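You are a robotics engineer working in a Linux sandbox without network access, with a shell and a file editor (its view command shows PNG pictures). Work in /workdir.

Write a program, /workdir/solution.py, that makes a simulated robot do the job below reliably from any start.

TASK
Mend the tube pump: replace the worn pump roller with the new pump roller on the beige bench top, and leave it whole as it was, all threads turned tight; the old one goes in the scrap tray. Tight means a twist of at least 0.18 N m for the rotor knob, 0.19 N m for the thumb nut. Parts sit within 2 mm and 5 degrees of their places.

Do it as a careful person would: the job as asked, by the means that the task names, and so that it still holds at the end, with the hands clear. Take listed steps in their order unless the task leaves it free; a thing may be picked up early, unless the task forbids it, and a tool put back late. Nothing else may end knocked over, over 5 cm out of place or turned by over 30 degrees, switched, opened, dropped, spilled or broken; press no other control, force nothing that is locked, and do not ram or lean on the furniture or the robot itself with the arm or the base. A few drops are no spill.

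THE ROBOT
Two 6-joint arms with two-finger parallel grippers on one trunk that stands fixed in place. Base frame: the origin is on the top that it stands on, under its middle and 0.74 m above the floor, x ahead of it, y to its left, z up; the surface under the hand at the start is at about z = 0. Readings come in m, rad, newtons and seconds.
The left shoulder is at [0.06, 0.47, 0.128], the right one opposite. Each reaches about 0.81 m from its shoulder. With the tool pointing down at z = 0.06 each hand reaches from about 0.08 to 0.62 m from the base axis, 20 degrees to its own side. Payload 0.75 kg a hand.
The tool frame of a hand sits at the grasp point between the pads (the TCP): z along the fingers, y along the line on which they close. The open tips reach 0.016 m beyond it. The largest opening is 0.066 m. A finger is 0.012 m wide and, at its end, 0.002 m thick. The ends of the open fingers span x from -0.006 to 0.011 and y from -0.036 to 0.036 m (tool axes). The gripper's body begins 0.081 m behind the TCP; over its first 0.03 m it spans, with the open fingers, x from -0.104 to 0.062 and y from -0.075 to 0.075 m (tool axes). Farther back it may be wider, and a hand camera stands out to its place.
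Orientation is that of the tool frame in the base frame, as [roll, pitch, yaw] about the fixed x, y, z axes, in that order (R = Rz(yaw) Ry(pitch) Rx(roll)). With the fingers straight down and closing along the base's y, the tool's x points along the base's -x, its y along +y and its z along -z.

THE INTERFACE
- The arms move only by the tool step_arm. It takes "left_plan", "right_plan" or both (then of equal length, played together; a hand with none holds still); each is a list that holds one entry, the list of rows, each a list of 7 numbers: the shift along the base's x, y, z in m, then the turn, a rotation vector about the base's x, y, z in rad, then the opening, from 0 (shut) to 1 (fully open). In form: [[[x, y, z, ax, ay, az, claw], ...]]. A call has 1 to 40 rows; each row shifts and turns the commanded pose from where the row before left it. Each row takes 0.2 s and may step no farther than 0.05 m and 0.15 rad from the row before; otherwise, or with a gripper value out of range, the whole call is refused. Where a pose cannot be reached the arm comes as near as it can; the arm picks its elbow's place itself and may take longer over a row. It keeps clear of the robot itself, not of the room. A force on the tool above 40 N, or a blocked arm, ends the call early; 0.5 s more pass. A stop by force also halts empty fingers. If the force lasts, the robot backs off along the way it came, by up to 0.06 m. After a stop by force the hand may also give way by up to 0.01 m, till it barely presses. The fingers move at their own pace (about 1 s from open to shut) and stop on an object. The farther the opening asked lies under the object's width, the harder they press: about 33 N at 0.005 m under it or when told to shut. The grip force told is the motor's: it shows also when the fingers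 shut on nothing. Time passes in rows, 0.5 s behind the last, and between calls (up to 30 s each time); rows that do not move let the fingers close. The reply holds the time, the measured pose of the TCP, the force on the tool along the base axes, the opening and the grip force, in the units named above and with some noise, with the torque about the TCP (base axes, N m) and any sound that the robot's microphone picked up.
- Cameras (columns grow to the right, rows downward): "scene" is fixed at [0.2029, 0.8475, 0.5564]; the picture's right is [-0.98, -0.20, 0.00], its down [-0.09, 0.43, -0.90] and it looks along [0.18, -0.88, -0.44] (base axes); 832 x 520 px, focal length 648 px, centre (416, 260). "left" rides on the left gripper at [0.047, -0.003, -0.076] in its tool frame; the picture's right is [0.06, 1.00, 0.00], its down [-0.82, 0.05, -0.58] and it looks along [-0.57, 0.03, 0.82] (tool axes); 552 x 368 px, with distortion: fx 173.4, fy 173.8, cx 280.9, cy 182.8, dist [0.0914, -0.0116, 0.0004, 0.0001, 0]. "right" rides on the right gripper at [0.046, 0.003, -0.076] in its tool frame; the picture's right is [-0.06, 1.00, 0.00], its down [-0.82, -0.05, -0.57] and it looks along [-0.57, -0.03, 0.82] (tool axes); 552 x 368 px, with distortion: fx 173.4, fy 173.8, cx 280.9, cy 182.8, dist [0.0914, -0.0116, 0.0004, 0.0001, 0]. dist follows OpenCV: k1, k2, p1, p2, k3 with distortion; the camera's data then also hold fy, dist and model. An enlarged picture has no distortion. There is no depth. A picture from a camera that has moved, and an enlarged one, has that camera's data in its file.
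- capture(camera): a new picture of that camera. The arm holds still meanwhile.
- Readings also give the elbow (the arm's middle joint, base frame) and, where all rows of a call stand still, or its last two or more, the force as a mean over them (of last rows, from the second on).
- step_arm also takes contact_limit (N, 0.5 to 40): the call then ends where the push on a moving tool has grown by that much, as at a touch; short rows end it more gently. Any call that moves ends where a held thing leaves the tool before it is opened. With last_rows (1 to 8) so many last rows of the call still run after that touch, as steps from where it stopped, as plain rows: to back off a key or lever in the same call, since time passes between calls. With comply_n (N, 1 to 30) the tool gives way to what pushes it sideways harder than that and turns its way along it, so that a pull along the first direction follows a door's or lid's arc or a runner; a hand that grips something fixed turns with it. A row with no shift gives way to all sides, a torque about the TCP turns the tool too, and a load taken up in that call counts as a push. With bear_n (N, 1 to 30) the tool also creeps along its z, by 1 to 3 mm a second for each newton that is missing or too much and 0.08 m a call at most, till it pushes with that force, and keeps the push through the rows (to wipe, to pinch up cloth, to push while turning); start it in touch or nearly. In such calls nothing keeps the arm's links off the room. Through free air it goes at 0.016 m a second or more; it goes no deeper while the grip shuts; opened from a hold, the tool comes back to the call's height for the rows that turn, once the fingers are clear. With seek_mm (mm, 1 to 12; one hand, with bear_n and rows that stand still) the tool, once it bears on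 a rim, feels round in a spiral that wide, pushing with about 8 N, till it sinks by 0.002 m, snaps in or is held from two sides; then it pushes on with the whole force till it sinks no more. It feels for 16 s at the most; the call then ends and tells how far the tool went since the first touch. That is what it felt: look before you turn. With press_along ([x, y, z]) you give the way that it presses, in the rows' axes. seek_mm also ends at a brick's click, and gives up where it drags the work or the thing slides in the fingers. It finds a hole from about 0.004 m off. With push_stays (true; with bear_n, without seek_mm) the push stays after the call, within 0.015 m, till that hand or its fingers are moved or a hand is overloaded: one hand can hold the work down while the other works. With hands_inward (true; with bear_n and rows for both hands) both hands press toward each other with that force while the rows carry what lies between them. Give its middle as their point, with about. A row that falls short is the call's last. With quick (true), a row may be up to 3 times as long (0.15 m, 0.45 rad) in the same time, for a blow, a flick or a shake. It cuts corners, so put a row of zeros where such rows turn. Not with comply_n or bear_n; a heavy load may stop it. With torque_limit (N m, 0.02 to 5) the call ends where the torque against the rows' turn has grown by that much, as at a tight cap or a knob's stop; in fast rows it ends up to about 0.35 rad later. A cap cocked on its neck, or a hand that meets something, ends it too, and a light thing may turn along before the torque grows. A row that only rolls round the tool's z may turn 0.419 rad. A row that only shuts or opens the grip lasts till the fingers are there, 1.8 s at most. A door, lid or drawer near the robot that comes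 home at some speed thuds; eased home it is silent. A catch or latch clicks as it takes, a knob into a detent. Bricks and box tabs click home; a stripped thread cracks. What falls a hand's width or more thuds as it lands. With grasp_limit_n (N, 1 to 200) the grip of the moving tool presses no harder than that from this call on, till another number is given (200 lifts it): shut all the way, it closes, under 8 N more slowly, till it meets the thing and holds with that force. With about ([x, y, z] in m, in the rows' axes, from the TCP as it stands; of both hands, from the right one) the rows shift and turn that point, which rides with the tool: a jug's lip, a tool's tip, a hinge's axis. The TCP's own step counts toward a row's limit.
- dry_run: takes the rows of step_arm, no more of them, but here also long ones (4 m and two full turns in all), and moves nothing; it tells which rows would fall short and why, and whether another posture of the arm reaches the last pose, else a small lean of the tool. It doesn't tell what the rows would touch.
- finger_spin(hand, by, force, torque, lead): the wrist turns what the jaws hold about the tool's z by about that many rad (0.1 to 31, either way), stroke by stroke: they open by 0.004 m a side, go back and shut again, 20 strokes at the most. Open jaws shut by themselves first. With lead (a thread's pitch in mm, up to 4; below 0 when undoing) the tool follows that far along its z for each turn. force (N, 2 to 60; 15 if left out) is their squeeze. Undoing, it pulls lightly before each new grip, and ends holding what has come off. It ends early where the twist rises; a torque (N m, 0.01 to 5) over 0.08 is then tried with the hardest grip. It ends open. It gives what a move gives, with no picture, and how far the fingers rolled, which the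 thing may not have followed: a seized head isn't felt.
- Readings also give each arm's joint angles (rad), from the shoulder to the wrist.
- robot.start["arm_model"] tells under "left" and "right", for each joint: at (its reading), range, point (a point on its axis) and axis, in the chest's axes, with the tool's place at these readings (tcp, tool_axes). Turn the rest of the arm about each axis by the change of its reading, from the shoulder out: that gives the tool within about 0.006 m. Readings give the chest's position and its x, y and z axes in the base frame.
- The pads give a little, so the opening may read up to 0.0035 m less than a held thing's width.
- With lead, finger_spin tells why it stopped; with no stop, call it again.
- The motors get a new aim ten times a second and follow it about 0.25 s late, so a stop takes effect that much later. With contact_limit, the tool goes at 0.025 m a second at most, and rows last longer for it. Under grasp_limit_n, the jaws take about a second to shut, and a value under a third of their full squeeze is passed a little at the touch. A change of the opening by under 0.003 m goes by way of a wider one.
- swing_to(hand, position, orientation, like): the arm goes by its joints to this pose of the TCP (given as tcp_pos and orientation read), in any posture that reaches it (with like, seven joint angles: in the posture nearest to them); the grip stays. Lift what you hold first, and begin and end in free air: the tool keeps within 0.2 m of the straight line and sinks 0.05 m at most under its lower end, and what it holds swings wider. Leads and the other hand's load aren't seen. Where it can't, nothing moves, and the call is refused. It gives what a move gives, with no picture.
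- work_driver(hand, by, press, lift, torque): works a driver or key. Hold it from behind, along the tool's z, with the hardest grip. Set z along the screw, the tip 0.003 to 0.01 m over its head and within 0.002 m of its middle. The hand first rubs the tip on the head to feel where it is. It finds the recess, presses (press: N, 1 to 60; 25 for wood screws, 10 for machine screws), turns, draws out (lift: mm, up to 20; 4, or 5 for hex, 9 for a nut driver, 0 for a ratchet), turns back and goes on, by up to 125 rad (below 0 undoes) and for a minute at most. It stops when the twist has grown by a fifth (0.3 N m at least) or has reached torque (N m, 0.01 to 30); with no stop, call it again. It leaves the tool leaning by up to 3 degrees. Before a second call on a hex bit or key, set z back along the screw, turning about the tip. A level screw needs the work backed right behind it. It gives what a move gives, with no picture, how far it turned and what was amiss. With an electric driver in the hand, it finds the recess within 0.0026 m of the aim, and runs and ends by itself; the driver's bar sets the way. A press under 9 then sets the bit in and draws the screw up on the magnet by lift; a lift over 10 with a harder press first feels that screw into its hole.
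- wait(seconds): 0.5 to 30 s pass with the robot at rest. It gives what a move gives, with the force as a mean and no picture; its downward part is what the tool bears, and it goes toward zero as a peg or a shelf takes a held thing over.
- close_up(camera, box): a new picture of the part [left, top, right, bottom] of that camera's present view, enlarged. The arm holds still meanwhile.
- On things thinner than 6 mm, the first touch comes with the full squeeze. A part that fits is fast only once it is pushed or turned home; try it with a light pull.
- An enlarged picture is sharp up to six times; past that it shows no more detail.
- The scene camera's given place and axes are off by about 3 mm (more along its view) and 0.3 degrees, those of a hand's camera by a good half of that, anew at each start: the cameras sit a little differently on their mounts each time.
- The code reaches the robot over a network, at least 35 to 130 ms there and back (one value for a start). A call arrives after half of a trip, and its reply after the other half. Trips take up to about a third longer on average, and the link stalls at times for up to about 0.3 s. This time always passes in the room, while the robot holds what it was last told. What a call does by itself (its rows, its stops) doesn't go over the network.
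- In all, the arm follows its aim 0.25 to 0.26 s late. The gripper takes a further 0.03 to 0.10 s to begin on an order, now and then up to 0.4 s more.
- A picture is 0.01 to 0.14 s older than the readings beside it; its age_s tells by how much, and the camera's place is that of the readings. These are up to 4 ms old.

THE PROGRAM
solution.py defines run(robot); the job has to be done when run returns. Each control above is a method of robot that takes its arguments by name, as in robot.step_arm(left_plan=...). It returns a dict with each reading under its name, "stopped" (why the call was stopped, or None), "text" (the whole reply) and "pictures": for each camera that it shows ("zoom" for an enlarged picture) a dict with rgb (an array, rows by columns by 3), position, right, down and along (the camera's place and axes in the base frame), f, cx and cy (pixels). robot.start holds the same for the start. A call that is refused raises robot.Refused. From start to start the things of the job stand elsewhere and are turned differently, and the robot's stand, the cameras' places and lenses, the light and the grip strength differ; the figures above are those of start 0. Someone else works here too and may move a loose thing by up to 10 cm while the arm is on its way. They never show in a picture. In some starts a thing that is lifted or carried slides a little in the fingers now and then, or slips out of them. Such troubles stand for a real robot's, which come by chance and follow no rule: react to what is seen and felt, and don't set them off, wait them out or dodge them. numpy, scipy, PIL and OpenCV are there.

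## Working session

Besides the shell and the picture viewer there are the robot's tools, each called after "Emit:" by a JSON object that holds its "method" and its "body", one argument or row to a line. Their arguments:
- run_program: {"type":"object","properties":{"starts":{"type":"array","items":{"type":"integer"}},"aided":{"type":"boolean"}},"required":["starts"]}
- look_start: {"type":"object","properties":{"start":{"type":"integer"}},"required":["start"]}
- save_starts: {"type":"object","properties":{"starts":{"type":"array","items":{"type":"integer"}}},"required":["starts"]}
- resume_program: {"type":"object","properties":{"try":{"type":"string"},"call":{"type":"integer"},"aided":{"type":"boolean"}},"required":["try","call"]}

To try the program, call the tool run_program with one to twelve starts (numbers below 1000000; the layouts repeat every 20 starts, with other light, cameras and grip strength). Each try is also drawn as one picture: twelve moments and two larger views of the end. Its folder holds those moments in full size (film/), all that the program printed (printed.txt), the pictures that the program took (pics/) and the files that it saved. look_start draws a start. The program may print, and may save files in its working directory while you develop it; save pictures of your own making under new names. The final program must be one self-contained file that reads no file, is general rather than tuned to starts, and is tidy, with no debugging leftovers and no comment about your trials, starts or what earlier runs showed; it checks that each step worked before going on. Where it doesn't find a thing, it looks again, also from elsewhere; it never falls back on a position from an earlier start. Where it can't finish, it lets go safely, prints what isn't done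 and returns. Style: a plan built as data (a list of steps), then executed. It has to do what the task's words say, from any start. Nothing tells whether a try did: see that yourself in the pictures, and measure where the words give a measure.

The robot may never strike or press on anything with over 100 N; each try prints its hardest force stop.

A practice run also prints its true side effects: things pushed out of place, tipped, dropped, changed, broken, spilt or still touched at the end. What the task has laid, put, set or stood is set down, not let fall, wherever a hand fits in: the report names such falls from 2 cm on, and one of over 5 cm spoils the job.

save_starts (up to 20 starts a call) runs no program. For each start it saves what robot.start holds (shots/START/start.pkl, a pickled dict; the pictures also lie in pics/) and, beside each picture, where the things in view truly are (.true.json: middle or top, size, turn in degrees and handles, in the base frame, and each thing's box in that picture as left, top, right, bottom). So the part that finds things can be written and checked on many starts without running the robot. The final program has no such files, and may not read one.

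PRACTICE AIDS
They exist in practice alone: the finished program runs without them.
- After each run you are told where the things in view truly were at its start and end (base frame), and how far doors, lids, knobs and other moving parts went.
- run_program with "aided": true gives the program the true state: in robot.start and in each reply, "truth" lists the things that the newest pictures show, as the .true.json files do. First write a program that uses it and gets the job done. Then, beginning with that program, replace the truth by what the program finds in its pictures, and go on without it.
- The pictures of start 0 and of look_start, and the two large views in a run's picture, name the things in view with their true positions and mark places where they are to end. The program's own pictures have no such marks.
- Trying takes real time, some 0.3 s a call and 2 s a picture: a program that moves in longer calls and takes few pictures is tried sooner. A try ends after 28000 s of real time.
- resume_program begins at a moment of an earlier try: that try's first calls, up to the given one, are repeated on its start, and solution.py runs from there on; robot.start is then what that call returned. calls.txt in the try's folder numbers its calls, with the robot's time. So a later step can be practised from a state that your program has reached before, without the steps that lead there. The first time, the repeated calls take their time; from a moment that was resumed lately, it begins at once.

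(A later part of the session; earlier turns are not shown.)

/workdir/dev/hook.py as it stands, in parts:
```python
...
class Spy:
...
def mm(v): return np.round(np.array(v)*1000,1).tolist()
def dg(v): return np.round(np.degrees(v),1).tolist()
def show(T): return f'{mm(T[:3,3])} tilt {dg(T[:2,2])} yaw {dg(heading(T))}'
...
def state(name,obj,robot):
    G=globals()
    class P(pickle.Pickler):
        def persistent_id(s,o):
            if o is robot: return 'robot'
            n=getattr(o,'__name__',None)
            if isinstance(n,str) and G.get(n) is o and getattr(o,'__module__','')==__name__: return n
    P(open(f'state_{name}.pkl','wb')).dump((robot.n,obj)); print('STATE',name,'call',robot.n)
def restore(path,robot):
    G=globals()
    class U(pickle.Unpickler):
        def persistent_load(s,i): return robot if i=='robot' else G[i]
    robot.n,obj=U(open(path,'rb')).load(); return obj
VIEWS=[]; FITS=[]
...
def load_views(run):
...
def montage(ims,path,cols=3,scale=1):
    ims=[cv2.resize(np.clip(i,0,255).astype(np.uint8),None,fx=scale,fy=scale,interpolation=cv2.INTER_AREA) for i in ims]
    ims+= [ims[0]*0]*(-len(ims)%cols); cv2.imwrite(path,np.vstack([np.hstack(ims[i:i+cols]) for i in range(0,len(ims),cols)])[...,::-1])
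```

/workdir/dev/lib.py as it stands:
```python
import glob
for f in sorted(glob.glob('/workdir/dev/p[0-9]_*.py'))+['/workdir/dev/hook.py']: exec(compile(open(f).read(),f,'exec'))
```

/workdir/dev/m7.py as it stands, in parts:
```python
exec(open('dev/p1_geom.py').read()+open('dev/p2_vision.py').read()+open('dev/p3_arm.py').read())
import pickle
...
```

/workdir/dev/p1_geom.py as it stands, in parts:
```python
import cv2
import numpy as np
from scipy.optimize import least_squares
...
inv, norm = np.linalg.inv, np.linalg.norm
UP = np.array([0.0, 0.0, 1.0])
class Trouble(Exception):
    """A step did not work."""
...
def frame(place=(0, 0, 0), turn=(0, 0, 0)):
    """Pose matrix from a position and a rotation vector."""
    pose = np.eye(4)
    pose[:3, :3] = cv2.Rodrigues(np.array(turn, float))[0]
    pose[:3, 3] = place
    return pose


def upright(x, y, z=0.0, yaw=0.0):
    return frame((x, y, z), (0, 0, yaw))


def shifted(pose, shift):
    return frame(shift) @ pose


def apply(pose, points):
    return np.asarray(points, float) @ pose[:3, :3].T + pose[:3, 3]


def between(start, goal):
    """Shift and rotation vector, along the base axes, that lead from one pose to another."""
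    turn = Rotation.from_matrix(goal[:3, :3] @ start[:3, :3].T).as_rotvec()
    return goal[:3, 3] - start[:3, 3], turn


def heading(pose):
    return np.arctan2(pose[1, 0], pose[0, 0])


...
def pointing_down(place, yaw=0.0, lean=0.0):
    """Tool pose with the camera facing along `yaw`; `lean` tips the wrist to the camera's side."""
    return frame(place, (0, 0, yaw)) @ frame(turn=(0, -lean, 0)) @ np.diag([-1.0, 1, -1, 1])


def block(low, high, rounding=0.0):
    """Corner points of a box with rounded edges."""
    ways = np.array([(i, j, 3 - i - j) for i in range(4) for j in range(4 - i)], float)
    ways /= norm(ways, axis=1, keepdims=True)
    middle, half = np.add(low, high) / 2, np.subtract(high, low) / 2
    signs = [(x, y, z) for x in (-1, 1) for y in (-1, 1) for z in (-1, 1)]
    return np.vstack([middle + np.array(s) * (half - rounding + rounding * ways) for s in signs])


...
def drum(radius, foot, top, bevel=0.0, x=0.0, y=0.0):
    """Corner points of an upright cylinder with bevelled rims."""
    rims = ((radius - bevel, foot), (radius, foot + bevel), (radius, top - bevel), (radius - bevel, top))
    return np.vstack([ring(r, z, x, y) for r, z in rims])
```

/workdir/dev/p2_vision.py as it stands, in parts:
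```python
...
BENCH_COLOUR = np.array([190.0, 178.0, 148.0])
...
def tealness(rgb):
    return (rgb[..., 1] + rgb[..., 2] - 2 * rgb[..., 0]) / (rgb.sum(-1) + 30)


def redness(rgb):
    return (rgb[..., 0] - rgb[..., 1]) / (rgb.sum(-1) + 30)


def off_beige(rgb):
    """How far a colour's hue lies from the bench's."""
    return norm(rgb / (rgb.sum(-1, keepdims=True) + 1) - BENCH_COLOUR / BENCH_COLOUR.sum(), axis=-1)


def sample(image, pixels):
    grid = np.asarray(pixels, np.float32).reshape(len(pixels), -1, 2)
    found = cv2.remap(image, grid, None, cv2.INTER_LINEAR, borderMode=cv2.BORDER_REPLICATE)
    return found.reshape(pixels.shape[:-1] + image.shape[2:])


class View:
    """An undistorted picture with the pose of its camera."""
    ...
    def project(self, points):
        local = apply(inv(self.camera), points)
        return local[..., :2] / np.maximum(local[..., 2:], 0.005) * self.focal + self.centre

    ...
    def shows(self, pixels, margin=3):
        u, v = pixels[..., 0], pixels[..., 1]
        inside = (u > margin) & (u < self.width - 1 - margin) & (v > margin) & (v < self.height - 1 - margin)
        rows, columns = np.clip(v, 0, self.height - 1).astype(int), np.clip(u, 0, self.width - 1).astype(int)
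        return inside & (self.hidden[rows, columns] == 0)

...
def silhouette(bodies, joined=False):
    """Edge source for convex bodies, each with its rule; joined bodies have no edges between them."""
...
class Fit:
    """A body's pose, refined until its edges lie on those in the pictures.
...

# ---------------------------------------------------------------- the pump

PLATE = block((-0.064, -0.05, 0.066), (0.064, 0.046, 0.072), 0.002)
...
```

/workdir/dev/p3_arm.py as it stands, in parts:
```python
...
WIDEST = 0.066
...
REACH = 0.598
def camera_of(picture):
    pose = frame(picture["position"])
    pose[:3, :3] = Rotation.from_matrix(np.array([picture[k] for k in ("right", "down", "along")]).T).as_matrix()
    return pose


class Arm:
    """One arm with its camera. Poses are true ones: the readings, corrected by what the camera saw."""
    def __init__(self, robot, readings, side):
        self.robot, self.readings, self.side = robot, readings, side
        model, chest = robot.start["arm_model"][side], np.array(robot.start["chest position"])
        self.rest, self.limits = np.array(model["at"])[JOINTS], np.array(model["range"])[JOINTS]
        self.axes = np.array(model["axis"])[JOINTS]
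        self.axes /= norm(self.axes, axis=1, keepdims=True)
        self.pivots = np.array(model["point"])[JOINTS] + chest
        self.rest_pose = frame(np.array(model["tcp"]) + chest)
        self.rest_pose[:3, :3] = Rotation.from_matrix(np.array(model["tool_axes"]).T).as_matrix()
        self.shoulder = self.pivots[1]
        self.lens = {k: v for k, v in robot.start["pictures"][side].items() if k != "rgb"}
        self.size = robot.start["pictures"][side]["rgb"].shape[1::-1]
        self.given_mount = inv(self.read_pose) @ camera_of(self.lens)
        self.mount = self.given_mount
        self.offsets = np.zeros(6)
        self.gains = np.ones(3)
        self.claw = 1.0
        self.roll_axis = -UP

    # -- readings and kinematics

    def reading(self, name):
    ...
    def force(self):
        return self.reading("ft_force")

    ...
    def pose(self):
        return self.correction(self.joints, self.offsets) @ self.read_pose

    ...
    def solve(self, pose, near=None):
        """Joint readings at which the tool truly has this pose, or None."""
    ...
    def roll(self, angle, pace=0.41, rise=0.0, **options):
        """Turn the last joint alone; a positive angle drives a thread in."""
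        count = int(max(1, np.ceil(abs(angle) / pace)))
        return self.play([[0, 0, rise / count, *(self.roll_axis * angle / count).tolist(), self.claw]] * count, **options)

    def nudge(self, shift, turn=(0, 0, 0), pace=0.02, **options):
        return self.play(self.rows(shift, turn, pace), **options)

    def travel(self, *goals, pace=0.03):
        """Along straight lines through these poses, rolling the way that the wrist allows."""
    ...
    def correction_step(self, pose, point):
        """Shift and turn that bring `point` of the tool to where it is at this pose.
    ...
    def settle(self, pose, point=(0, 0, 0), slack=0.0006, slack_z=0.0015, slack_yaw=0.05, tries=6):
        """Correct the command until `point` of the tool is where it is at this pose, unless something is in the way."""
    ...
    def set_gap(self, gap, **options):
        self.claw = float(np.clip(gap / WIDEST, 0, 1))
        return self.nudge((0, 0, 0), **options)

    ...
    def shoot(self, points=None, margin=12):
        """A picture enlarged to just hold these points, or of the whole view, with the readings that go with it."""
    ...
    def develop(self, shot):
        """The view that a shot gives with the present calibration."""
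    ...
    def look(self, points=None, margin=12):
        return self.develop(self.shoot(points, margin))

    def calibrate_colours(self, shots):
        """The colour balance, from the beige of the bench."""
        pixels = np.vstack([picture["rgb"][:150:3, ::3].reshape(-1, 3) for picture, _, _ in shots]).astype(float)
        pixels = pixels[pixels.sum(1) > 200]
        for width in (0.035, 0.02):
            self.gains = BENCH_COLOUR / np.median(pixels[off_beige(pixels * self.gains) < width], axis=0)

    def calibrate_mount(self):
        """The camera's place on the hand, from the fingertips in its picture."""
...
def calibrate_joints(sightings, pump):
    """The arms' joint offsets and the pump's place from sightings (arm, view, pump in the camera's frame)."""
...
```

```bash
cd /workdir; python3 - <<'E'
s=open('dev/p2_vision.py').read()
a=s.index('\n# ---------------------------------------------------------------- the pump')
open('dev/p2_vision.py','w').write(s[:a])
E
cat > dev/p4_bench.py <<'E'

# ---------------------------------------------------------------- the pump, the tray and the bench

CELL = 0.004
CELLS = np.stack(np.meshgrid(np.arange(-0.12, 0.66, CELL), np.arange(-0.52, 0.52, CELL), indexing="ij"), -1)
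PLATE = block((-0.064, -0.05, 0.066), (0.064, 0.046, 0.072), 0.002)
CLAMPS = [block((x - 0.0075, -0.048, 0.071), (x + 0.0075, -0.038, 0.089), 0.001) for x in (-0.0315, 0.0315)]
PUMP_EDGES = silhouette([(PLATE, teal_on_white)] + [(clamp, white_on_teal) for clamp in CLAMPS])
TRAY_HALF, TRAY_RIM = np.array([0.055, 0.04]), 0.028


def from_above(view, z):
    """The picture's colours on the bench grid at the level z, and which cells it shows."""
    pixels = view.project(np.dstack([CELLS, np.full(CELLS.shape[:2], z)]))
    return sample(view.rgb, pixels), view.shows(pixels)


def outside(points, pose, half):
    """Signed distance of points from an upright rectangle, seen from above."""
    beyond = abs((points[..., :2] - pose[:2, 3]) @ pose[:2, :2]) - half
    return norm(np.maximum(beyond, 0), axis=-1) + np.minimum(beyond.max(-1), 0)


def match_rectangle(evidence, half):
    """The upright pose at which a rectangle has most evidence just inside and least just outside."""
    around = np.stack(np.meshgrid(*[np.arange(-24, 25) * CELL] * 2, indexing="ij"), -1)
    best = (-np.inf, None)
    for yaw in np.radians(np.arange(0, 180, 5)):
        distance = outside(around, upright(0, 0, 0, yaw), half)
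        inner, outer = (distance < -0.001) & (distance > -0.014), (distance > 0.002) & (distance < 0.012)
        score = cv2.filter2D(evidence, -1, inner / inner.sum() - outer / outer.sum(), borderType=cv2.BORDER_CONSTANT)
        if score.max() > best[0]:
            best = (score.max(), upright(*CELLS.reshape(-1, 2)[score.argmax()], 0, yaw))
    return best


def fit_pump(view, guess):
    return Fit([view], PUMP_EDGES, guess, [0.003] * 3 + [0.006] * 3, (12, 8, 4, 2), 22)


def find_pump(view):
    """How well the view shows the pump's teal plate, and a fit of it; the white clamps mark its front."""
    colours, seen = from_above(view, 0.072)
    match, middle = match_rectangle((np.clip(tealness(colours) / 0.08 - 1.0, 0, 1) - 0.5) * seen, (0.064, 0.048))
    fits = [Fit([view], PUMP_EDGES, middle @ upright(0, 0, 0, yaw) @ frame((0, 0.002, 0)),
                [0.01] * 3 + [0.05] * 3, (12, 10, 6, 4, 3, 2), 22) for yaw in (0, np.pi)]
    spots = [(x, -0.043, 0.089) for x in (-0.0315, 0.0315)]
    return match, max(fits, key=lambda fit: sample(view.rgb, view.project(apply(fit.pose, spots))).min(-1).sum())


def find_tray(view):
    """How well the view shows the red tray, and its pose."""
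    colours, seen = from_above(view, TRAY_RIM - 0.004)
    red = np.clip(redness(colours) / 0.1 - 1.2, 0, 1)
    return match_rectangle((red - 0.5) * seen, TRAY_HALF)


def bare_bench(view):
    """The cells of the bench grid that the view shows to be empty."""
    colours, seen = from_above(view, 0.0)
    return seen & (off_beige(colours) < 0.022) & (colours.sum(-1) > 0.45 * BENCH_COLOUR.sum())
E
cat > tmp/c3.py <<'E'
exec(open('/workdir/dev/lib.py').read())
class Rb:
    start=None;Refused=None;n=0
ims=[]
for s in (0,3,5,6,11,25,36):
    run=f'runs/014_start{s}'; V=load_views(run); L,R,pump=restore(run+'/state_s.pkl',Rb()); A=dict(left=L,right=R)
    tr=[t for v in V for t in v.truth if t['name']=='scrap tray'][0]
    print(s,show(pump),'tray',tr['centre'],tr['yaw'])
    free=0
    for i,v0 in enumerate(V[2:]):
        v=A[v0.side].develop(v0.shot); t0=time.time()
        m,f=find_pump(v); t1=time.time(); mt,T=find_tray(v)
        e=inv(pump)@f.pose
        print('   ',i,round(m,2),round(f.share,2),f.count,mm((e@frame((0,0,.072)))[:2,3]),dg(heading(e)),'| tray',round(mt,2),mm(T[:2,3]),dg(heading(T))) if s in(0,5,36) else 0
        if i%6<4: free=free+bare_bench(v)
    ims.append(np.dstack([np.clip(free,0,3)*60+(free>0)*70]*3)[::-1,::-1])
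montage([cv2.resize(i.astype(np.uint8),None,fx=1.5,fy=1.5) for i in ims],'tmp/a.png',4)
print(t1-t0)
E
python3 tmp/c3.py
```

```text
0 [325.9, 51.7, 0.0] tilt [0.0, -0.0] yaw -90.1 tray [0.279, -0.145, 0.014] -84.0
    0 0.38 0.78 47 [-1.5, 2.9] -0.0 | tray 0.47 [288.0, -140.0] 95.0
    1 0.47 0.58 59 [0.6, 2.3] -0.1 | tray 0.99 [288.0, -144.0] 95.0
    2 0.42 0.62 26 [63.3, 313.0] -178.7 | tray 0.95 [284.0, -144.0] 95.0
    3 0.43 0.55 22 [84.2, 277.1] -179.5 | tray 0.9 [284.0, -148.0] 95.0
    4 0.44 0.76 215 [-0.1, 0.2] -0.0 | tray 0.22 [408.0, 144.0] 75.0
    5 0.47 0.74 183 [0.1, -0.2] -0.0 | tray 0.28 [284.0, -136.0] 90.0
    6 0.52 0.93 56 [-1.9, -0.3] -0.1 | tray 0.29 [288.0, -164.0] 90.0
    7 0.55 0.73 72 [0.1, -0.8] 0.2 | tray 0.81 [284.0, -148.0] 95.0
    8 0.43 0.74 39 [2.0, -0.9] 0.1 | tray 0.8 [284.0, -148.0] 95.0
    9 0.36 0.32 8 [-453.3, 275.9] -164.3 | tray 0.26 [244.0, 16.0] 105.0
    10 0.44 0.77 225 [-0.0, 0.2] -0.0 | tray 0.22 [400.0, -12.0] 105.0
    11 0.41 0.71 189 [0.0, -0.3] 0.0 | tray 0.21 [456.0, 40.0] 130.0
3 [326.2, 47.4, 0.0] tilt [0.0, 0.0] yaw -89.7 tray [0.47, -0.157, 0.014] -75.0
5 [191.6, 91.7, 0.0] tilt [0.0, -0.0] yaw -135.2 tray [0.026, -0.132, 0.014] -143.0
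    0 0.4 0.21 18 [25.5, 373.6] -179.9 | tray 0.26 [516.0, -376.0] 100.0
    1 0.42 0.53 33 [129.8, 393.2] 180.0 | tray 0.27 [428.0, -124.0] 115.0
    2 0.43 0.47 27 [92.6, 379.2] 179.6 | tray 0.26 [320.0, -384.0] 100.0
    3 0.42 0.54 28 [181.8, 369.2] -179.9 | tray 0.78 [28.0, -132.0] 35.0
    4 0.41 0.75 205 [0.1, 0.0] 0.0 | tray 0.23 [296.0, 104.0] 30.0
    5 0.46 0.7 178 [-0.1, -0.1] -0.0 | tray 0.22 [292.0, 32.0] 10.0
    6 0.22 0.0 0 [-398.5, 50.9] -149.8 | tray 0.25 [520.0, 348.0] 75.0
    7 0.38 0.81 54 [0.5, -1.4] -0.2 | tray 0.26 [432.0, -348.0] 10.0
    8 0.42 0.51 47 [0.8, -0.7] -0.1 | tray 0.29 [36.0, -104.0] 125.0
    9 0.39 0.57 36 [0.3, -0.2] -0.3 | tray 0.81 [28.0, -128.0] 35.0
    10 0.4 0.74 203 [0.3, 0.2] -0.0 | tray 0.22 [180.0, -20.0] 60.0
    11 0.43 0.72 175 [-0.2, -0.1] 0.0 | tray 0.22 [256.0, -20.0] 80.0
6 [369.7, 0.2, 0.0] tilt [0.0, -0.0] yaw -91.8 tray [0.328, -0.194, 0.014] -95.0
11 [276.4, 45.7, 0.0] tilt [0.0, -0.0] yaw -90.2 tray [0.251, -0.214, 0.014] -117.0
25 [190.9, 92.4, 0.0] tilt [0.0, -0.0] yaw -135.0 tray [0.026, -0.132, 0.014] -143.0
36 [374.3, -2.9, 0.0] tilt [0.0, 0.0] yaw -89.1 tray [0.38, -0.155, 0.014] -108.0
    0 0.57 0.62 77 [0.7, -2.7] 0.1 | tray 0.97 [384.0, -156.0] 75.0
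    1 0.35 0.62 41 [-1.0, -3.5] -0.1 | tray 0.97 [384.0, -156.0] 70.0
    2 0.26 0.32 9 [10.3, -24.6] 89.6 | tray 0.93 [384.0, -152.0] 70.0
    3 0.33 0.54 20 [176.7, 284.5] 179.1 | tray 0.87 [384.0, -152.0] 70.0
    4 0.44 0.77 229 [-0.2, -0.2] -0.0 | tray 0.35 [384.0, -156.0] 70.0
    5 0.43 0.7 190 [0.2, 0.1] 0.0 | tray 0.76 [388.0, -156.0] 75.0
    6 0.56 0.61 66 [0.2, 2.9] 0.1 | tray 0.64 [392.0, -160.0] 70.0
    7 0.39 0.62 39 [-2.5, 2.9] 0.2 | tray 0.54 [388.0, -156.0] 75.0
    8 0.28 0.24 5 [-0.0, -49.9] -171.4 | tray 0.25 [328.0, -16.0] 100.0
    9 0.41 0.32 13 [-382.9, 277.6] 179.4 | tray 0.25 [224.0, -16.0] 100.0
    10 0.41 0.77 216 [-0.2, 0.3] 0.0 | tray 0.26 [404.0, -152.0] 160.0
    11 0.39 0.72 179 [0.1, -0.3] -0.0 | tray 0.45 [384.0, -172.0] 80.0
0.4089469909667969
```

View /workdir/tmp/a.png

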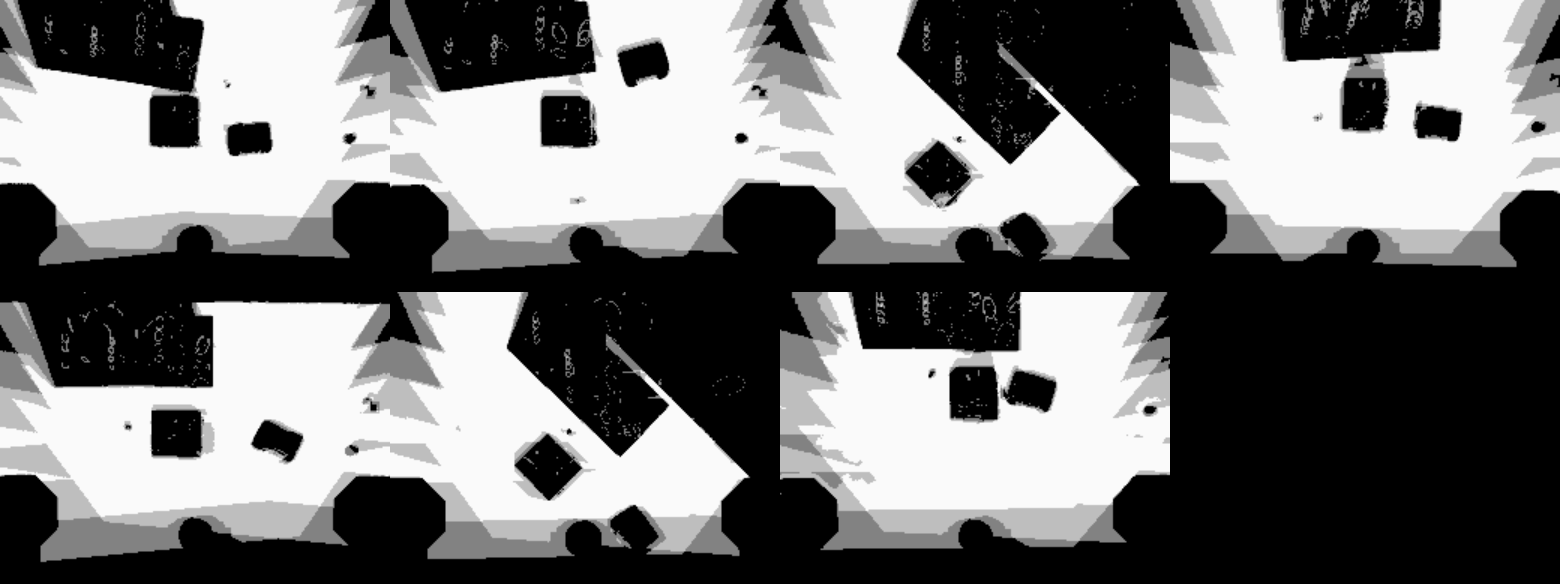

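```bash
cd /workdir; python3 - <<'E'
s=open('dev/p4_bench.py').read()
s=s.replace('''    match, middle = match_rectangle((np.clip(tealness(colours) / 0.08 - 1.0, 0, 1) - 0.5) * seen, (0.064, 0.048))
''','''    blue = (colours[..., 2] - colours[..., 1]) / (colours.sum(-1) + 30) > 0.07
    teal = np.clip(tealness(colours) / 0.08 - 1.0, 0, 1) * ~blue
    match, middle = match_rectangle((teal - 0.5) * seen, (0.064, 0.048))
''')
open('dev/p4_bench.py','w').write(s)
E
cat > tmp/c3.py <<'E'
exec(open('/workdir/dev/lib.py').read())
class Rb:
    start=None;Refused=None;n=0
for s in (0,3,5,6,11,25,36):
    run=f'runs/014_start{s}'; V=load_views(run); L,R,pump=restore(run+'/state_s.pkl',Rb()); A=dict(left=L,right=R)
    L.offsets*=0; R.offsets*=0; out=[]
    for i,v0 in enumerate(V[2:]):
        v=A[v0.side].develop(v0.shot)
        m,f=find_pump(v); e=inv(pump)@f.pose
        ok=norm((e@frame((0,0,.072)))[:2,3])<.04 and abs(heading(e))<.2
        out.append(f"{'+' if ok else '-'}{m:.2f}/{f.count}")
    print(s,*out)
E
python3 tmp/c3.py
```

```text
0 +0.36/47 +0.44/59 -0.31/12 -0.56/11 +0.45/215 +0.46/183 +0.48/56 +0.50/72 +0.41/39 +0.23/17 +0.43/225 +0.40/189
3 +0.26/43 +0.47/66 -0.30/4 -0.22/0 +0.50/224 +0.46/185 +0.42/66 +0.48/49 -0.34/13 -0.31/14 +0.42/202 +0.43/165
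5 -0.22/0 -0.28/31 +0.38/47 -0.22/2 +0.42/205 +0.45/178 -0.22/0 +0.36/54 +0.41/47 +0.39/36 +0.40/203 +0.40/175
6 +0.39/47 +0.27/29 -0.24/3 -0.22/0 +0.37/202 +0.39/158 +0.59/76 -0.30/17 -0.22/0 -0.21/0 +0.38/227 +0.36/178
11 -0.22/1 +0.37/62 -0.33/26 -0.22/0 +0.42/234 +0.41/192 +0.36/40 +0.61/77 +0.41/44 -0.26/4 +0.40/216 +0.46/179
25 -0.22/0 -0.29/32 +0.42/57 -0.21/3 +0.41/205 +0.47/179 -0.22/0 +0.38/57 +0.43/55 +0.46/37 +0.40/209 +0.40/180
36 +0.56/77 +0.35/41 -0.25/9 -0.24/11 +0.42/229 +0.42/190 +0.52/66 +0.36/39 -0.28/7 -0.24/11 +0.38/216 +0.39/179
```

```bash
cd /workdir; python3 - <<'E'
s=open('dev/p1_geom.py').read()
s=s.replace("import cv2\n","from dataclasses import dataclass\n\nimport cv2\n",1)
s=s.replace('''def apply(pose, points):''','''def at_height(pose, z):
    return shifted(pose, UP * (z - pose[2, 3]))


def apply(pose, points):''')
s=s.replace('''def block(low''','''def facing(tool):
    """The yaw along which a tool's camera faces."""
    return np.arctan2(-tool[0, 1], tool[1, 1])


def block(low''')
open('dev/p1_geom.py','w').write(s)
E
cat > dev/p5_parts.py <<'E'

# ---------------------------------------------------------------- the parts

PITCH = 0.001


@dataclass
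class Kind:
    """What a sort of part looks like, and how it is gripped and fitted. Heights count from its foot."""
    edges: object
    prisms: list      # the room it takes up: half length, half width, radius of the corners, top
    hold: float       # the height at which it is gripped
    pad: tuple        # the point of the tool that meets it there
    width: float      # its width between the pads
    stroke: float     # how far it goes down its pins or its thread
    threaded: bool = False
    keyed: bool = False

    @property
    def radius(self):
        return max(np.hypot(x, y) + radius for x, y, radius, _ in self.prisms)

    @property
    def height(self):
        return max(top for *_, top in self.prisms)

    def grip(self, yaw, lean=0.0):
        return pointing_down((0, 0, self.hold), yaw, lean) @ frame(-np.array(self.pad))

    def bounds(self, pose, margin=0.0):
        return apply(pose, drum(self.radius + margin, 0, self.height))


NUT = Kind(silhouette([(drum(0.0065, 0, 0.033, 0.0005), dark), (drum(0.0128, 0.032, 0.044, 0.001), dark)], True),
           [(0, 0, 0.013, 0.044)], 0.038, (0, 0, 0), 0.0256, 0.007, threaded=True)
KNOB = Kind(silhouette([(drum(0.0066, 0, 0.009), orange), (drum(0.014, 0.008, 0.02, 0.001), orange)], True),
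            [(0, 0, 0.014, 0.02)], 0.014, (0, 0, 0.002), 0.028, 0.007, threaded=True)
GUARD = Kind(silhouette([(drum(0.021, 0.005, 0.034), dark)]),
             [(0.062, 0.04, 0, 0.005), (0, 0, 0.021, 0.034)], 0.018, (0.003, 0, 0.009), 0.042, 0.012, keyed=True)
DISC = Kind(silhouette([(drum(0.027, 0, 0.005), dark)]),
            [(0, 0, 0.027, 0.005), (0, 0, 0.011, 0.013)], 0.009, (0.003, 0, 0.0135), 0.022, 0.02, keyed=True)
ROLLER = Kind(silhouette([(drum(0.009, 0, 0.022, 0.0005), white)]),
              [(0, 0, 0.009, 0.022)], 0.015, (0.003, 0, 0.012), 0.018, 0.027)
WORN_ROLLER = Kind(silhouette([(drum(0.009, 0, 0.022, 0.0005), dark)]),
                   [(0, 0, 0.009, 0.022)], 0.015, (0.003, 0, 0.012), 0.018, 0.027)


@dataclass(eq=False)
class Part:
    name: str
    kind: Kind
    seat: np.ndarray          # its pose on the pump
    place: str = "seat"       # seat, bench, hand, tray or lost
    pose: np.ndarray = None   # its pose off the pump; in the hand, in the tool's frame


def hand_points(gap):
    """Points on the surface of a hand, in the tool's frame."""
    points = []
    for z, low, high, thick in ((0.016, -0.002, 0.008, 0.002), (0.007, -0.005, 0.009, 0.007), (-0.002, -0.008, 0.01, 0.013),
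                                (-0.02, -0.014, 0.013, 0.024), (-0.04, -0.022, 0.015, 0.04), (-0.06, -0.026, 0.016, 0.045)):
        points += [(x, side * (gap / 2 + y), z) for x in (low, high) for y in np.linspace(0, thick, 4) for side in (-1, 1)]
    points += [(x, y, -0.081) for x in np.linspace(-0.104, 0.062, 15) for y in np.linspace(-0.075, 0.075, 13)]
    points += [(x, y, z) for x, z in ((0.066, -0.062), (0.085, -0.085), (-0.125, -0.14)) for y in (-0.025, 0, 0.025)]
    return np.array(points)
E
cat > dev/p6_job.py <<'E'

# ---------------------------------------------------------------- the job

YAWS = np.radians(np.arange(-180, 180, 15))
LOOKOUT = 0.32
PLAY = 0.011
FULL_STROKE = 2.85


class Job:
    """What is known of the bench and the parts, and the steps that change it."""

    def __init__(self, robot):
        readings = dict(robot.start)
        self.arms = [Arm(robot, readings, side) for side in ("right", "left")]
        self.pump = self.tray = self.room = None
        front = upright(0, -0.0185, 0.076)
        self.parts = {part.name: part for part in (
            Part("left nut", NUT, upright(-0.05, 0, 0.112)), Part("right nut", NUT, upright(0.05, 0, 0.112)),
            Part("guard", GUARD, upright(0, 0, 0.107)), Part("knob", KNOB, upright(0, 0, 0.112)),
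            Part("disc", DISC, upright(0, 0, 0.099)), Part("worn roller", WORN_ROLLER, front),
            Part("new roller", ROLLER, front, "lost"))}

    # -- looking round

    def survey(self, arm):
        """Shots of the bench from above all that stands on it."""
        self.make_way_for(arm)
        shots = []
        for x in (0.38, 0.28, 0.18, 0.08):
            arm.travel(at_height(arm.pose, LOOKOUT), pointing_down((x, arm.sign * 0.18, LOOKOUT)))
            shots.append(arm.shoot())
        return shots

    def look_round(self):
        """Calibrate both arms, find the pump and the tray, and map the bench."""
        shots = []
        for arm in self.arms:
            self.make_way_for(arm)
            arm.travel(arm.home)
            arm.calibrate_mount()
            taken = self.survey(arm)
            arm.calibrate_colours(taken)
            shots += [(arm, shot) for shot in taken]
        found = [find_pump(arm.develop(shot)) for arm, shot in shots]
        guess = max(found, key=lambda option: option[0] * option[1].count)[1].pose
        sightings = []
        for arm in self.arms[::-1]:
            self.make_way_for(arm)
            for x, y, z, yaw in ((0.07, -0.04, 0.22, 0), (0.06, -0.03, 0.2, 0.4)):
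                place = apply(upright(*guess[:2, 3], 0, heading(guess)), (-arm.sign * x, y, z))
                tool = pointing_down(place, heading(guess) + np.pi / 2 + arm.sign * yaw)
                arm.travel(at_height(tool, arm.pose[2, 3]), tool)
                view = arm.look(apply(guess, PLATE), 25)
                fit = find_pump(view)[1]
                if fit.count < 100:
                    raise Trouble("the pump was not found")
                sightings.append((arm, view, inv(view.camera) @ fit.pose))
        self.pump = calibrate_joints(sightings, fit.pose)
        views = [arm.develop(shot) for arm, shot in shots]
        self.tray = max(map(find_tray, views), key=lambda option: option[0])[1]
        self.find_roller(views)
        self.map_bench(views)

    def map_bench(self, views):
        """For each cell of the bench, the distance to the nearest thing that is not part of the job."""
        free = np.any([bare_bench(view) for view in views], axis=0).astype(np.uint8)
        free = cv2.morphologyEx(free, cv2.MORPH_OPEN, np.ones((3, 3)))
        for pose, half, radius, _ in self.obstacles():
            free |= outside(CELLS, pose, half) < radius + 0.016
        self.room = CELL * (cv2.distanceTransform(free, cv2.DIST_L2, 5) - cv2.distanceTransform(1 - free, cv2.DIST_L2, 5))

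    def room_at(self, points):
        return sample(self.room, (points[:, 1::-1] - CELLS[0, 0, ::-1]) / CELL)

    def pose_of(self, part):
        return self.pump @ part.seat if part.place == "seat" else part.pose

    def obstacles(self, ignore=None):
        """The things of the job as upright prisms: pose, half sides, radius of the corners, top."""
        prisms = [(self.pump, (0.07, 0.065), 0, 0.072), (self.pump, (0, 0), 0.028, 0.098), (self.tray, TRAY_HALF, 0, TRAY_RIM)]
        prisms += [(self.pump @ frame((x, 0, 0)), (0, 0), 0.007, 0.119) for x in (-0.05, 0.05)]
        for part in self.parts.values():
            if part is not ignore and part.place in ("seat", "bench"):
                pose = self.pose_of(part)
                prisms += [(pose, (x, y), radius, pose[2, 3] + top) for x, y, radius, top in part.kind.prisms]
        return prisms

    def refit_pump(self, arm):
        fit = fit_pump(arm.look(apply(self.pump, PLATE)), self.pump)
        if fit.count < 70:
            raise Trouble("the pump is not where it was")
        self.pump = fit.pose

    def refit_loose(self, arm, part):
        view = arm.look(part.kind.bounds(part.pose, 0.012))
        fit = Fit([view], part.kind.edges, part.pose, [0.004, 0.004, 0.0005, 0.005, 0.005, 0.03 * part.kind.keyed], (25, 12, 6, 3, 2))
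        if fit.share > 0.6:
            part.pose = fit.pose

    def refit_held(self, arm, part):
        view = arm.look(part.kind.bounds(arm.pose @ part.pose, 0.006))
        fit = Fit([view], part.kind.edges, view.tool @ part.pose, [0.003, 0.003, 0.002, 0.03, 0.03, 0.03 * part.kind.keyed], (25, 12, 6, 3, 2))
        if fit.share > 0.6:
            part.pose = inv(view.tool) @ fit.pose

    # -- choosing and going

    def strain(self, arm, tool, part, lift):
        """How awkward a pose of the hand is: near things, leant, or at the end of the arm's reach."""
        joints, stretch = arm.solve(tool), arm.stretch(shifted(tool, UP * lift))
        if joints is None or abs(joints[5]) > FULL_STROKE or stretch > REACH + 0.004:
            return np.inf
        points = apply(tool, hand_points(part.kind.width + PLAY))
        gaps = [np.min(np.maximum(outside(points, pose, half) - radius, points[:, 2] - top))
                for pose, half, radius, top in self.obstacles(part)]
        gaps.append(np.min(self.room_at(points) + np.maximum(points[:, 2] - 0.03, 0) / 3))
        crowding = np.sum(np.maximum(1 - np.array(gaps) / 0.02, 0) ** 2)
        leaning = 1 + tool[2, 2]
        return crowding + 6 * leaning + 0.6 * (max(stretch - 0.55, 0) / 0.05) ** 2 + 0.2 * stretch + 0.01 * joints[5] ** 2

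    def seat_strain(self, arm, tool, part):
        sideways = 1 - np.sin(facing(tool) - heading(self.pump))
        return self.strain(arm, tool, part, part.kind.stroke + 0.005) + 0.15 * sideways

    def choose_grip(self, part, for_seat):
        """The arm and the grip that suit the part where it is, and its seat if it is to go there."""
        options = []
        for arm in self.arms:
            for lean in (0,) if part.kind.threaded else (0, 0.25, -0.25):
                grips = [part.kind.grip(yaw, lean) for yaw in YAWS]
                strains = np.zeros(len(grips))
                if for_seat or part.place == "seat":
                    strains += [self.seat_strain(arm, self.pump @ part.seat @ grip, part) for grip in grips]
                if part.place != "seat":
                    strains = strains if part.kind.keyed else strains.min()
                    strains = strains + np.array([self.strain(arm, part.pose @ grip, part, 0.01) for grip in grips])
                options.append((strains.min(), arm, grips[strains.argmin()]))
        strain, arm, grip = min(options, key=lambda option: option[0])
        if strain == np.inf:
            raise Trouble(f"no hand reaches the {part.name}")
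        return arm, grip

    def parking_spot(self, arm, part):
        """A pose on free bench near the pump that the arm can bring the held part to."""
        cells = CELLS[::2, ::2].reshape(-1, 2)
        room = np.min([self.room_at(cells)] + [outside(cells, pose, half) - radius for pose, half, radius, _ in self.obstacles()], axis=0)
        out = norm(cells - arm.shoulder[:2], axis=1)
        merit = np.minimum(room - part.kind.radius, 0.07) - 0.1 * norm(cells - self.pump[:2, 3], axis=1) - 0.3 * np.maximum(abs(out - 0.34) - 0.08, 0)
        for _ in range(6):
            cell = cells[merit.argmax()]
            spots = [upright(*cell, 0, yaw) for yaw in YAWS]
            strains = [self.strain(arm, spot @ inv(part.pose), part, 0.01) for spot in spots]
            if min(strains) < 1.5:
                return spots[np.argmin(strains)]
            merit[norm(cells - cell, axis=1) < 0.04] = -1
        raise Trouble(f"there is no room for the {part.name}")

    def make_way_for(self, arm):
        for other in self.arms:
            if other is not arm and norm(between(other.pose, other.home)[0]) > 0.04:
                other.travel(at_height(other.pose, LOOKOUT), other.home)

    def hover(self, arm, tool, hang=0.016):
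        """Go up, across and to rest above a pose; `hang` is how far the fingers or their load reach below the TCP."""
        self.make_way_for(arm)
        here = arm.pose
        level = max(top for *_, top in self.obstacles()) + hang + 0.014
        way = np.linspace(here[:3, 3], tool[:3, 3], 20)
        crossing = np.clip(0.28 - 3 * self.room_at(way).min(), level, LOOKOUT)
        arm.travel(at_height(here, max(crossing, here[2, 3])), at_height(tool, crossing), at_height(tool, level))

    # -- handling

    def close_on(self, arm, part, force):
        arm.set_gap(0, grasp_limit_n=force)
        if not -0.0045 < arm.gap - part.kind.width < 0.002:
            raise Trouble(f"the fingers missed the {part.name}")

    def unscrew(self, arm, part):
        """Turn the part off its thread stroke by stroke; a light pull tells when it is free."""
        seat, turns = self.pose_of(part), 0.0
        while turns < part.kind.stroke / PITCH + 4:
            arm.roll(arm.joints[5] + FULL_STROKE)
            raised = shifted(seat, UP * min(turns * PITCH, part.kind.stroke))
            arm.settle(raised @ part.kind.grip(facing(inv(seat) @ arm.pose)))
            self.close_on(arm, part, 11 if turns else 22)
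            grip, start = inv(raised) @ arm.pose, arm.joints[5]
            arm.roll(start - FULL_STROKE, rise=PITCH)
            turns += (arm.joints[5] - start) / (2 * np.pi)
            if turns > self.test_from(part) and self.comes_up(arm):
                return grip
            arm.set_gap(part.kind.width + PLAY)
        raise Trouble(f"the {part.name} does not come off")

    def comes_up(self, arm):
        """Whether a light pull lifts what the hand holds; if not, the pull is taken back."""
        start, weight, pulled = arm.pose[2, 3], arm.force[2], 0.0
        while pulled < 0.014 and arm.force[2] > min(weight, 0) - 6:
            arm.nudge(UP * 0.002)
            pulled += 0.002
            if arm.pose[2, 3] > start + 0.003:
                return True
        arm.nudge(-UP * pulled)
        return False

    def pick(self, part, for_seat=False):
        """Take the part from its seat or from the bench. Returns the arm that holds it."""
        arm, grip = self.choose_grip(part, for_seat)
        self.make_way_for(arm)
        arm.claw = min(1.0, (part.kind.width + (PLAY if part.place == "seat" else 0.02)) / WIDEST)
        self.hover(arm, self.pose_of(part) @ grip)
        if part.place == "seat":
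            self.refit_pump(arm)
        else:
            arm.travel(shifted(part.pose @ grip, UP * (part.kind.height - part.kind.hold + 0.03)))
            self.refit_loose(arm, part)
        tool = self.pose_of(part) @ grip
        above = shifted(tool, UP * (part.kind.height - part.kind.hold + 0.02 - part.kind.pad[2]))
        arm.travel(above)
        arm.settle(above, part.kind.pad, 0.002, 0.003)
        self.peek(arm, part)
        arm.travel(shifted(tool, UP * 0.003), pace=0.01)
        if part.place == "seat" and part.kind.threaded:
            grip = self.unscrew(arm, part)
            self.close_on(arm, part, 22)
        else:
            arm.settle(tool, part.kind.pad, slack_z=0.001, slack_yaw=0.02)
            self.peek(arm, part)
            self.close_on(arm, part, 22)
            grip = inv(self.pose_of(part)) @ arm.pose
        held = inv(grip)
        part.place, part.pose = "hand", shifted(held, (0, -apply(held, (0, 0, part.kind.hold))[1], 0))
        arm.travel(shifted(arm.pose, UP * (part.kind.stroke + 0.012)), pace=0.006)
        self.refit_held(arm, part)
        return arm

    def lower(self, arm, part, goal, step=0.002):
        """Step down over the goal until the held part rests on something. Returns its height above the goal."""
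        foot, free, owed = part.pose[:3, 3], arm.force[2], 0.0
        while True:
            height = (arm.pose @ part.pose)[2, 3] - goal[2, 3]
            if arm.force[2] > free + 4.5 or owed > 0.008 or height < -0.008:
                return height
            free = min(free + 0.5, arm.force[2])
            arm.nudge(*arm.correction_step(shifted(goal, UP * (height - step)) @ inv(part.pose), foot))
            owed = max(0.0, owed + step + (arm.pose @ part.pose)[2, 3] - goal[2, 3] - height)

    def let_go(self, arm, part, place):
        part.place, part.pose = place, arm.pose @ part.pose
        arm.nudge(UP * 0.001)
        arm.set_gap(part.kind.width + PLAY)
        arm.travel(shifted(arm.pose, UP * (part.kind.height - part.kind.hold + 0.03)), pace=0.01)

    def set_down(self, arm, part, spot, place="bench"):
        self.hover(arm, spot @ inv(part.pose), norm(part.pose[:3, 3]))
        arm.travel(shifted(spot, UP * 0.04) @ inv(part.pose))
        self.refit_held(arm, part)
        above = shifted(spot, UP * 0.008) @ inv(part.pose)
        arm.travel(above, pace=0.012)
        arm.settle(above, part.pose[:3, 3], 0.002, 0.003)
        self.lower(arm, part, spot)
        self.let_go(arm, part, place)
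        part.pose = upright(*part.pose[:3, 3], heading(part.pose))
        self.refit_loose(arm, part)

    # -- the steps of the plan

    def take_off(self, name):
        part = self.parts[name]
        arm = self.pick(part)
        self.set_down(arm, part, self.parking_spot(arm, part))

    def scrap(self, name):
        part = self.parts[name]
        arm = self.pick(part)
        spots = [self.tray @ upright(0, 0, 0.004, yaw) for yaw in YAWS]
        self.set_down(arm, part, min(spots, key=lambda spot: self.strain(arm, spot @ inv(part.pose), part, 0.03)), "tray")
E
python3 - <<'E'
s=open('/workdir/dev/p3_arm.py').read()
s=s.replace("        self.roll_axis = -UP\n","        self.roll_axis = -UP\n        self.sign = np.sign(self.shoulder[1])\n        self.home = pointing_down((0.15, self.sign * 0.35, 0.32))\n")
open('/workdir/dev/p3_arm.py','w').write(s)
E
cat >> dev/hook.py <<'E'
TRUE={'left nut':'thumb nut','right nut':'thumb nut','guard':'pump guard','knob':'rotor knob','disc':'rotor disc','worn roller':'worn pump roller','new roller':'pump roller'}
ROBOT=[None]; DEPTH=[0]
def brief(x):
    if isinstance(x,Part): return x.name
    if isinstance(x,Arm): return x.side
    if isinstance(x,np.ndarray): return show(x) if x.shape==(4,4) else str(x)
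    if isinstance(x,tuple): return ' '.join(brief(i) for i in x)
    if isinstance(x,list): return '..'
    if isinstance(x,float): return f'{x:.4f}'
    return str(x)
def trace(cls,name):
    f=getattr(cls,name)
    def g(self,*a,**k):
        r=ROBOT[0]; n=r.n if r else 0; out='?'
        try:
            out=f(self,*a,**k); return out
        except Exception as e: out=f'RAISED {type(e).__name__} {e}'; raise
        finally:
            arm=self if isinstance(self,Arm) else next((x for x in a if isinstance(x,Arm)),None)
            if r: print(f'[{n}-{r.n} t{r.__dict__.get("t",0):.0f}] {name}({" ".join(brief(x) for x in a if isinstance(x,(Part,Arm,str)))})',brief(out) if out is not None else '',*([f'F{arm.force.round(0).tolist()} gap {arm.gap*1000:.1f}'] if arm else []))
    setattr(cls,name,g)
_fit=Fit.__init__
def _spy_fit(self,views,source,pose,*a,**k):
    _fit(self,views,source,pose,*a,**k)
    import sys; who=sys._getframe(1).f_code.co_name
    if ROBOT[0] and who not in('find_pump','<listcomp>','<genexpr>'):
        d=inv(pose)@self.pose; i=len(VIEWS)-1; VIEWS[-1].setdefault('fits',[]).append((who,pose,self.pose))
        print(f'      v{i} {who} {self.share:.2f}/{self.count} moved {mm(d[:3,3]+d[:3,2]*.11*(who=="fit_pump")-UP*.11*(who=="fit_pump"))} {dg(between(np.eye(4),d)[1])}')
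Fit.__init__=_spy_fit
E
cat > dev/x2.py <<'E'
def find_roller(self,views):
    t=[t for v in VIEWS for t in (v['truth'] or []) if t['name']=='pump roller' and t['centre'][2]<.03][0]
    p=self.parts['new roller']; p.place='bench'; p.pose=upright(*t['centre'][:2])
Job.find_roller=find_roller
Job.test_from=lambda s,p: 6 if p.kind is NUT else 2
Job.peek=lambda s,a,p: (a.look(p.kind.bounds(s.pose_of(p),.012)) if p.kind is not NUT else None)
for n in 'choose_grip parking_spot close_on comes_up unscrew lower pick set_down'.split(): trace(Job,n)
def run(robot):
    robot=Spy(robot); ROBOT[0]=robot
    try:
        job=Job(robot); job.look_round()
        for n in('left nut','right nut','guard','knob','disc'):
            job.take_off(n); state(n.replace(' ','_'),job,robot)
        job.scrap('worn roller'); state('scrap',job,robot)
        job.pick(job.parts['new roller'],True); state('new',job,robot)
    finally: pickle.dump(robot.log,open('log.pkl','wb')); pickle.dump(VIEWS,open('views.pkl','wb'))
E
cat > dev/build.sh <<'E'
cd /workdir; cat dev/p[0-9]_*.py dev/hook.py ${1:-dev/x2.py} > solution.py; python3 -c "import ast;ast.parse(open('solution.py').read())"; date
E
cat > tmp/c4.py <<'E'
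exec(open('/workdir/dev/lib.py').read())
class Rb:
    start=None;Refused=None;n=0
for s in (0,5,6,3):
    run=f'runs/014_start{s}'; V=load_views(run); L,R,pump=restore(run+'/state_s.pkl',Rb()); A=dict(left=L,right=R)
    job=Job.__new__(Job); rb=Rb(); rb.start=pickle.load(open(f'shots/{s}/start.pkl','rb')); job=Job(rb)
    for a in job.arms: o=A[a.side]; a.offsets,a.mount,a.gains=o.offsets,o.mount,o.gains; A[a.side]=a
    job.pump=pump; views=[A[v.side].develop(v.shot) for i,v in enumerate(V[2:]) if i%6<4]
    job.tray=max(map(find_tray,views),key=lambda o:o[0])[1]
    t=[t for v in V for t in v.truth if t['name']=='pump roller' and t['centre'][2]<.03][0]
    p=job.parts['new roller']; p.place='bench'; p.pose=upright(*t['centre'][:2]); job.map_bench(views); print('layout',s)
    def d(a,T,p): return f'{a.side} yaw {dg(facing(T))} lean {dg(np.arccos(-T[2,2]))} strain {job.strain(a,T,p,.01):.2f}'
    for n in('left nut','right nut','guard','knob','disc','worn roller'):
        p=job.parts[n]; t0=time.time(); a,g=job.choose_grip(p,False); s1=d(a,job.pose_of(p)@g,p); p.place='hand'; p.pose=inv(g); spot=job.parking_spot(a,p); s2=d(a,spot@g,p); p.place='bench'; p.pose=spot
        print('  ',n,s1,'->',mm(spot[:2,3]),s2,round(time.time()-t0,1))
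    p=job.parts['new roller']; a,g=job.choose_grip(p,True); print('   new',d(a,p.pose@g,p))
E
python3 tmp/c4.py
```

```text
layout 0
   left nut left yaw -75.1 lean 0.0 strain 0.17 -> [176.0, 72.0] left yaw -90.0 lean 0.0 strain 0.09 0.3
   right nut left yaw -75.1 lean 0.0 strain 0.51 -> [328.0, 208.0] left yaw -0.0 lean 0.0 strain 0.09 0.4
   guard left yaw -45.1 lean 0.0 strain 0.38 -> [168.0, 232.0] left yaw -60.0 lean 0.0 strain 0.06 0.6
   knob left yaw -45.1 lean 0.0 strain 0.98 -> [368.0, 296.0] left yaw -90.0 lean 0.0 strain 0.09 0.3
   disc left yaw -0.1 lean 0.0 strain 0.80 -> [312.0, 392.0] left yaw -15.0 lean 0.0 strain 0.06 0.7
   worn roller left yaw -60.1 lean 0.0 strain 2.59 -> [88.0, 104.0] left yaw -60.0 lean 0.0 strain 0.08 0.8
   new right yaw 45.0 lean 14.3 strain 0.28
layout 5
   left nut left yaw -120.2 lean 0.0 strain 0.16 -> [88.0, 200.0] left yaw -135.0 lean 0.0 strain 0.07 0.5
   right nut left yaw -120.2 lean 0.0 strain 0.18 -> [304.0, 200.0] left yaw -45.0 lean 0.0 strain 0.08 0.7
   guard left yaw -90.2 lean 0.0 strain 0.36 -> [296.0, 360.0] left yaw -30.0 lean 0.0 strain 0.06 1.0
   knob left yaw -90.2 lean 0.0 strain 0.96 -> [400.0, 224.0] left yaw 30.0 lean 0.0 strain 0.10 0.4
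   disc left yaw -45.2 lean 0.0 strain 0.77 -> [168.0, 280.0] left yaw -60.0 lean 0.0 strain 0.05 1.1
   worn roller left yaw -105.2 lean 0.0 strain 2.57 -> [32.0, 128.0] left yaw -15.0 lean 0.0 strain 0.19 0.8
   new left yaw -135.0 lean 0.0 strain 3.52
layout 6
   left nut left yaw -76.8 lean 0.0 strain 0.29 -> [224.0, 88.0] left yaw -90.0 lean 0.0 strain 0.09 0.5
   right nut right yaw 73.2 lean 0.0 strain 0.28 -> [216.0, -80.0] right yaw 90.0 lean 0.0 strain 0.09 0.4
   guard left yaw -46.8 lean 14.3 strain 0.62 -> [240.0, 248.0] left yaw -60.0 lean 14.3 strain 0.24 0.7
   knob left yaw -46.8 lean 0.0 strain 1.61 -> [384.0, 208.0] left yaw -15.0 lean 0.0 strain 0.09 0.6
   disc left yaw -1.8 lean 14.3 strain 1.16 -> [112.0, 88.0] left yaw -90.0 lean 14.3 strain 0.26 1.0
   worn roller left yaw -31.8 lean 14.3 strain 2.86 -> [432.0, 288.0] left yaw -30.0 lean 14.3 strain 0.26 1.2
   new left yaw 75.0 lean 14.3 strain 0.31
layout 3
   left nut left yaw -74.7 lean 0.0 strain 0.17 -> [320.0, 200.0] left yaw -0.0 lean 0.0 strain 0.14 0.4
   right nut right yaw 75.3 lean 0.0 strain 0.49 -> [280.0, -112.0] right yaw 0.0 lean 0.0 strain 0.10 0.6
   guard left yaw -44.7 lean 0.0 strain 0.38 -> [128.0, 176.0] left yaw -75.0 lean 0.0 strain 0.06 1.2
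   knob left yaw -44.7 lean 0.0 strain 0.98 -> [264.0, 280.0] left yaw -45.0 lean 0.0 strain 0.06 0.5
   disc left yaw 0.3 lean 0.0 strain 0.80 -> [312.0, 384.0] left yaw -75.0 lean 0.0 strain 0.07 1.0
   worn roller left yaw -59.7 lean 0.0 strain 2.59 -> [192.0, 72.0] left yaw -150.0 lean 0.0 strain 0.13 1.1
   new left yaw -75.0 lean 0.0 strain 0.17
```

```bash
cd /workdir; cat > tmp/c5.py <<'E'
exec(open('/workdir/dev/lib.py').read())
ims=[]
for s in (0,9,4):
    st=pickle.load(open(f'shots/{s}/start.pkl','rb')); p=st['pictures']['scene']
    v=View(p,camera_of(p),np.ones(3))
    T=frame(st['left_tcp_pos']); T[:3,:3]=Rotation.from_euler('xyz',st['left_orientation']).as_matrix()
    px=v.project(apply(T,hand_points(.066))); c=v.project(apply(T,[(0,0,-.07)]))[0].astype(int)
    im=cv2.copyMakeBorder(np.clip(v.rgb*1.6,0,255).astype(np.uint8),200,200,200,200,cv2.BORDER_CONSTANT); im=cv2.resize(im,None,fx=2,fy=2,interpolation=cv2.INTER_CUBIC)
    for q in px: cv2.circle(im,(int((q[0]+200)*2),int((q[1]+200)*2)),1,(255,0,0),-1)
    c=(c+200)*2; ims.append(im[c[1]-220:c[1]+220,c[0]-260:c[0]+260])
montage(ims,'tmp/a.png',3,.9)
E
python3 tmp/c5.py
```

```text
(no output)
```

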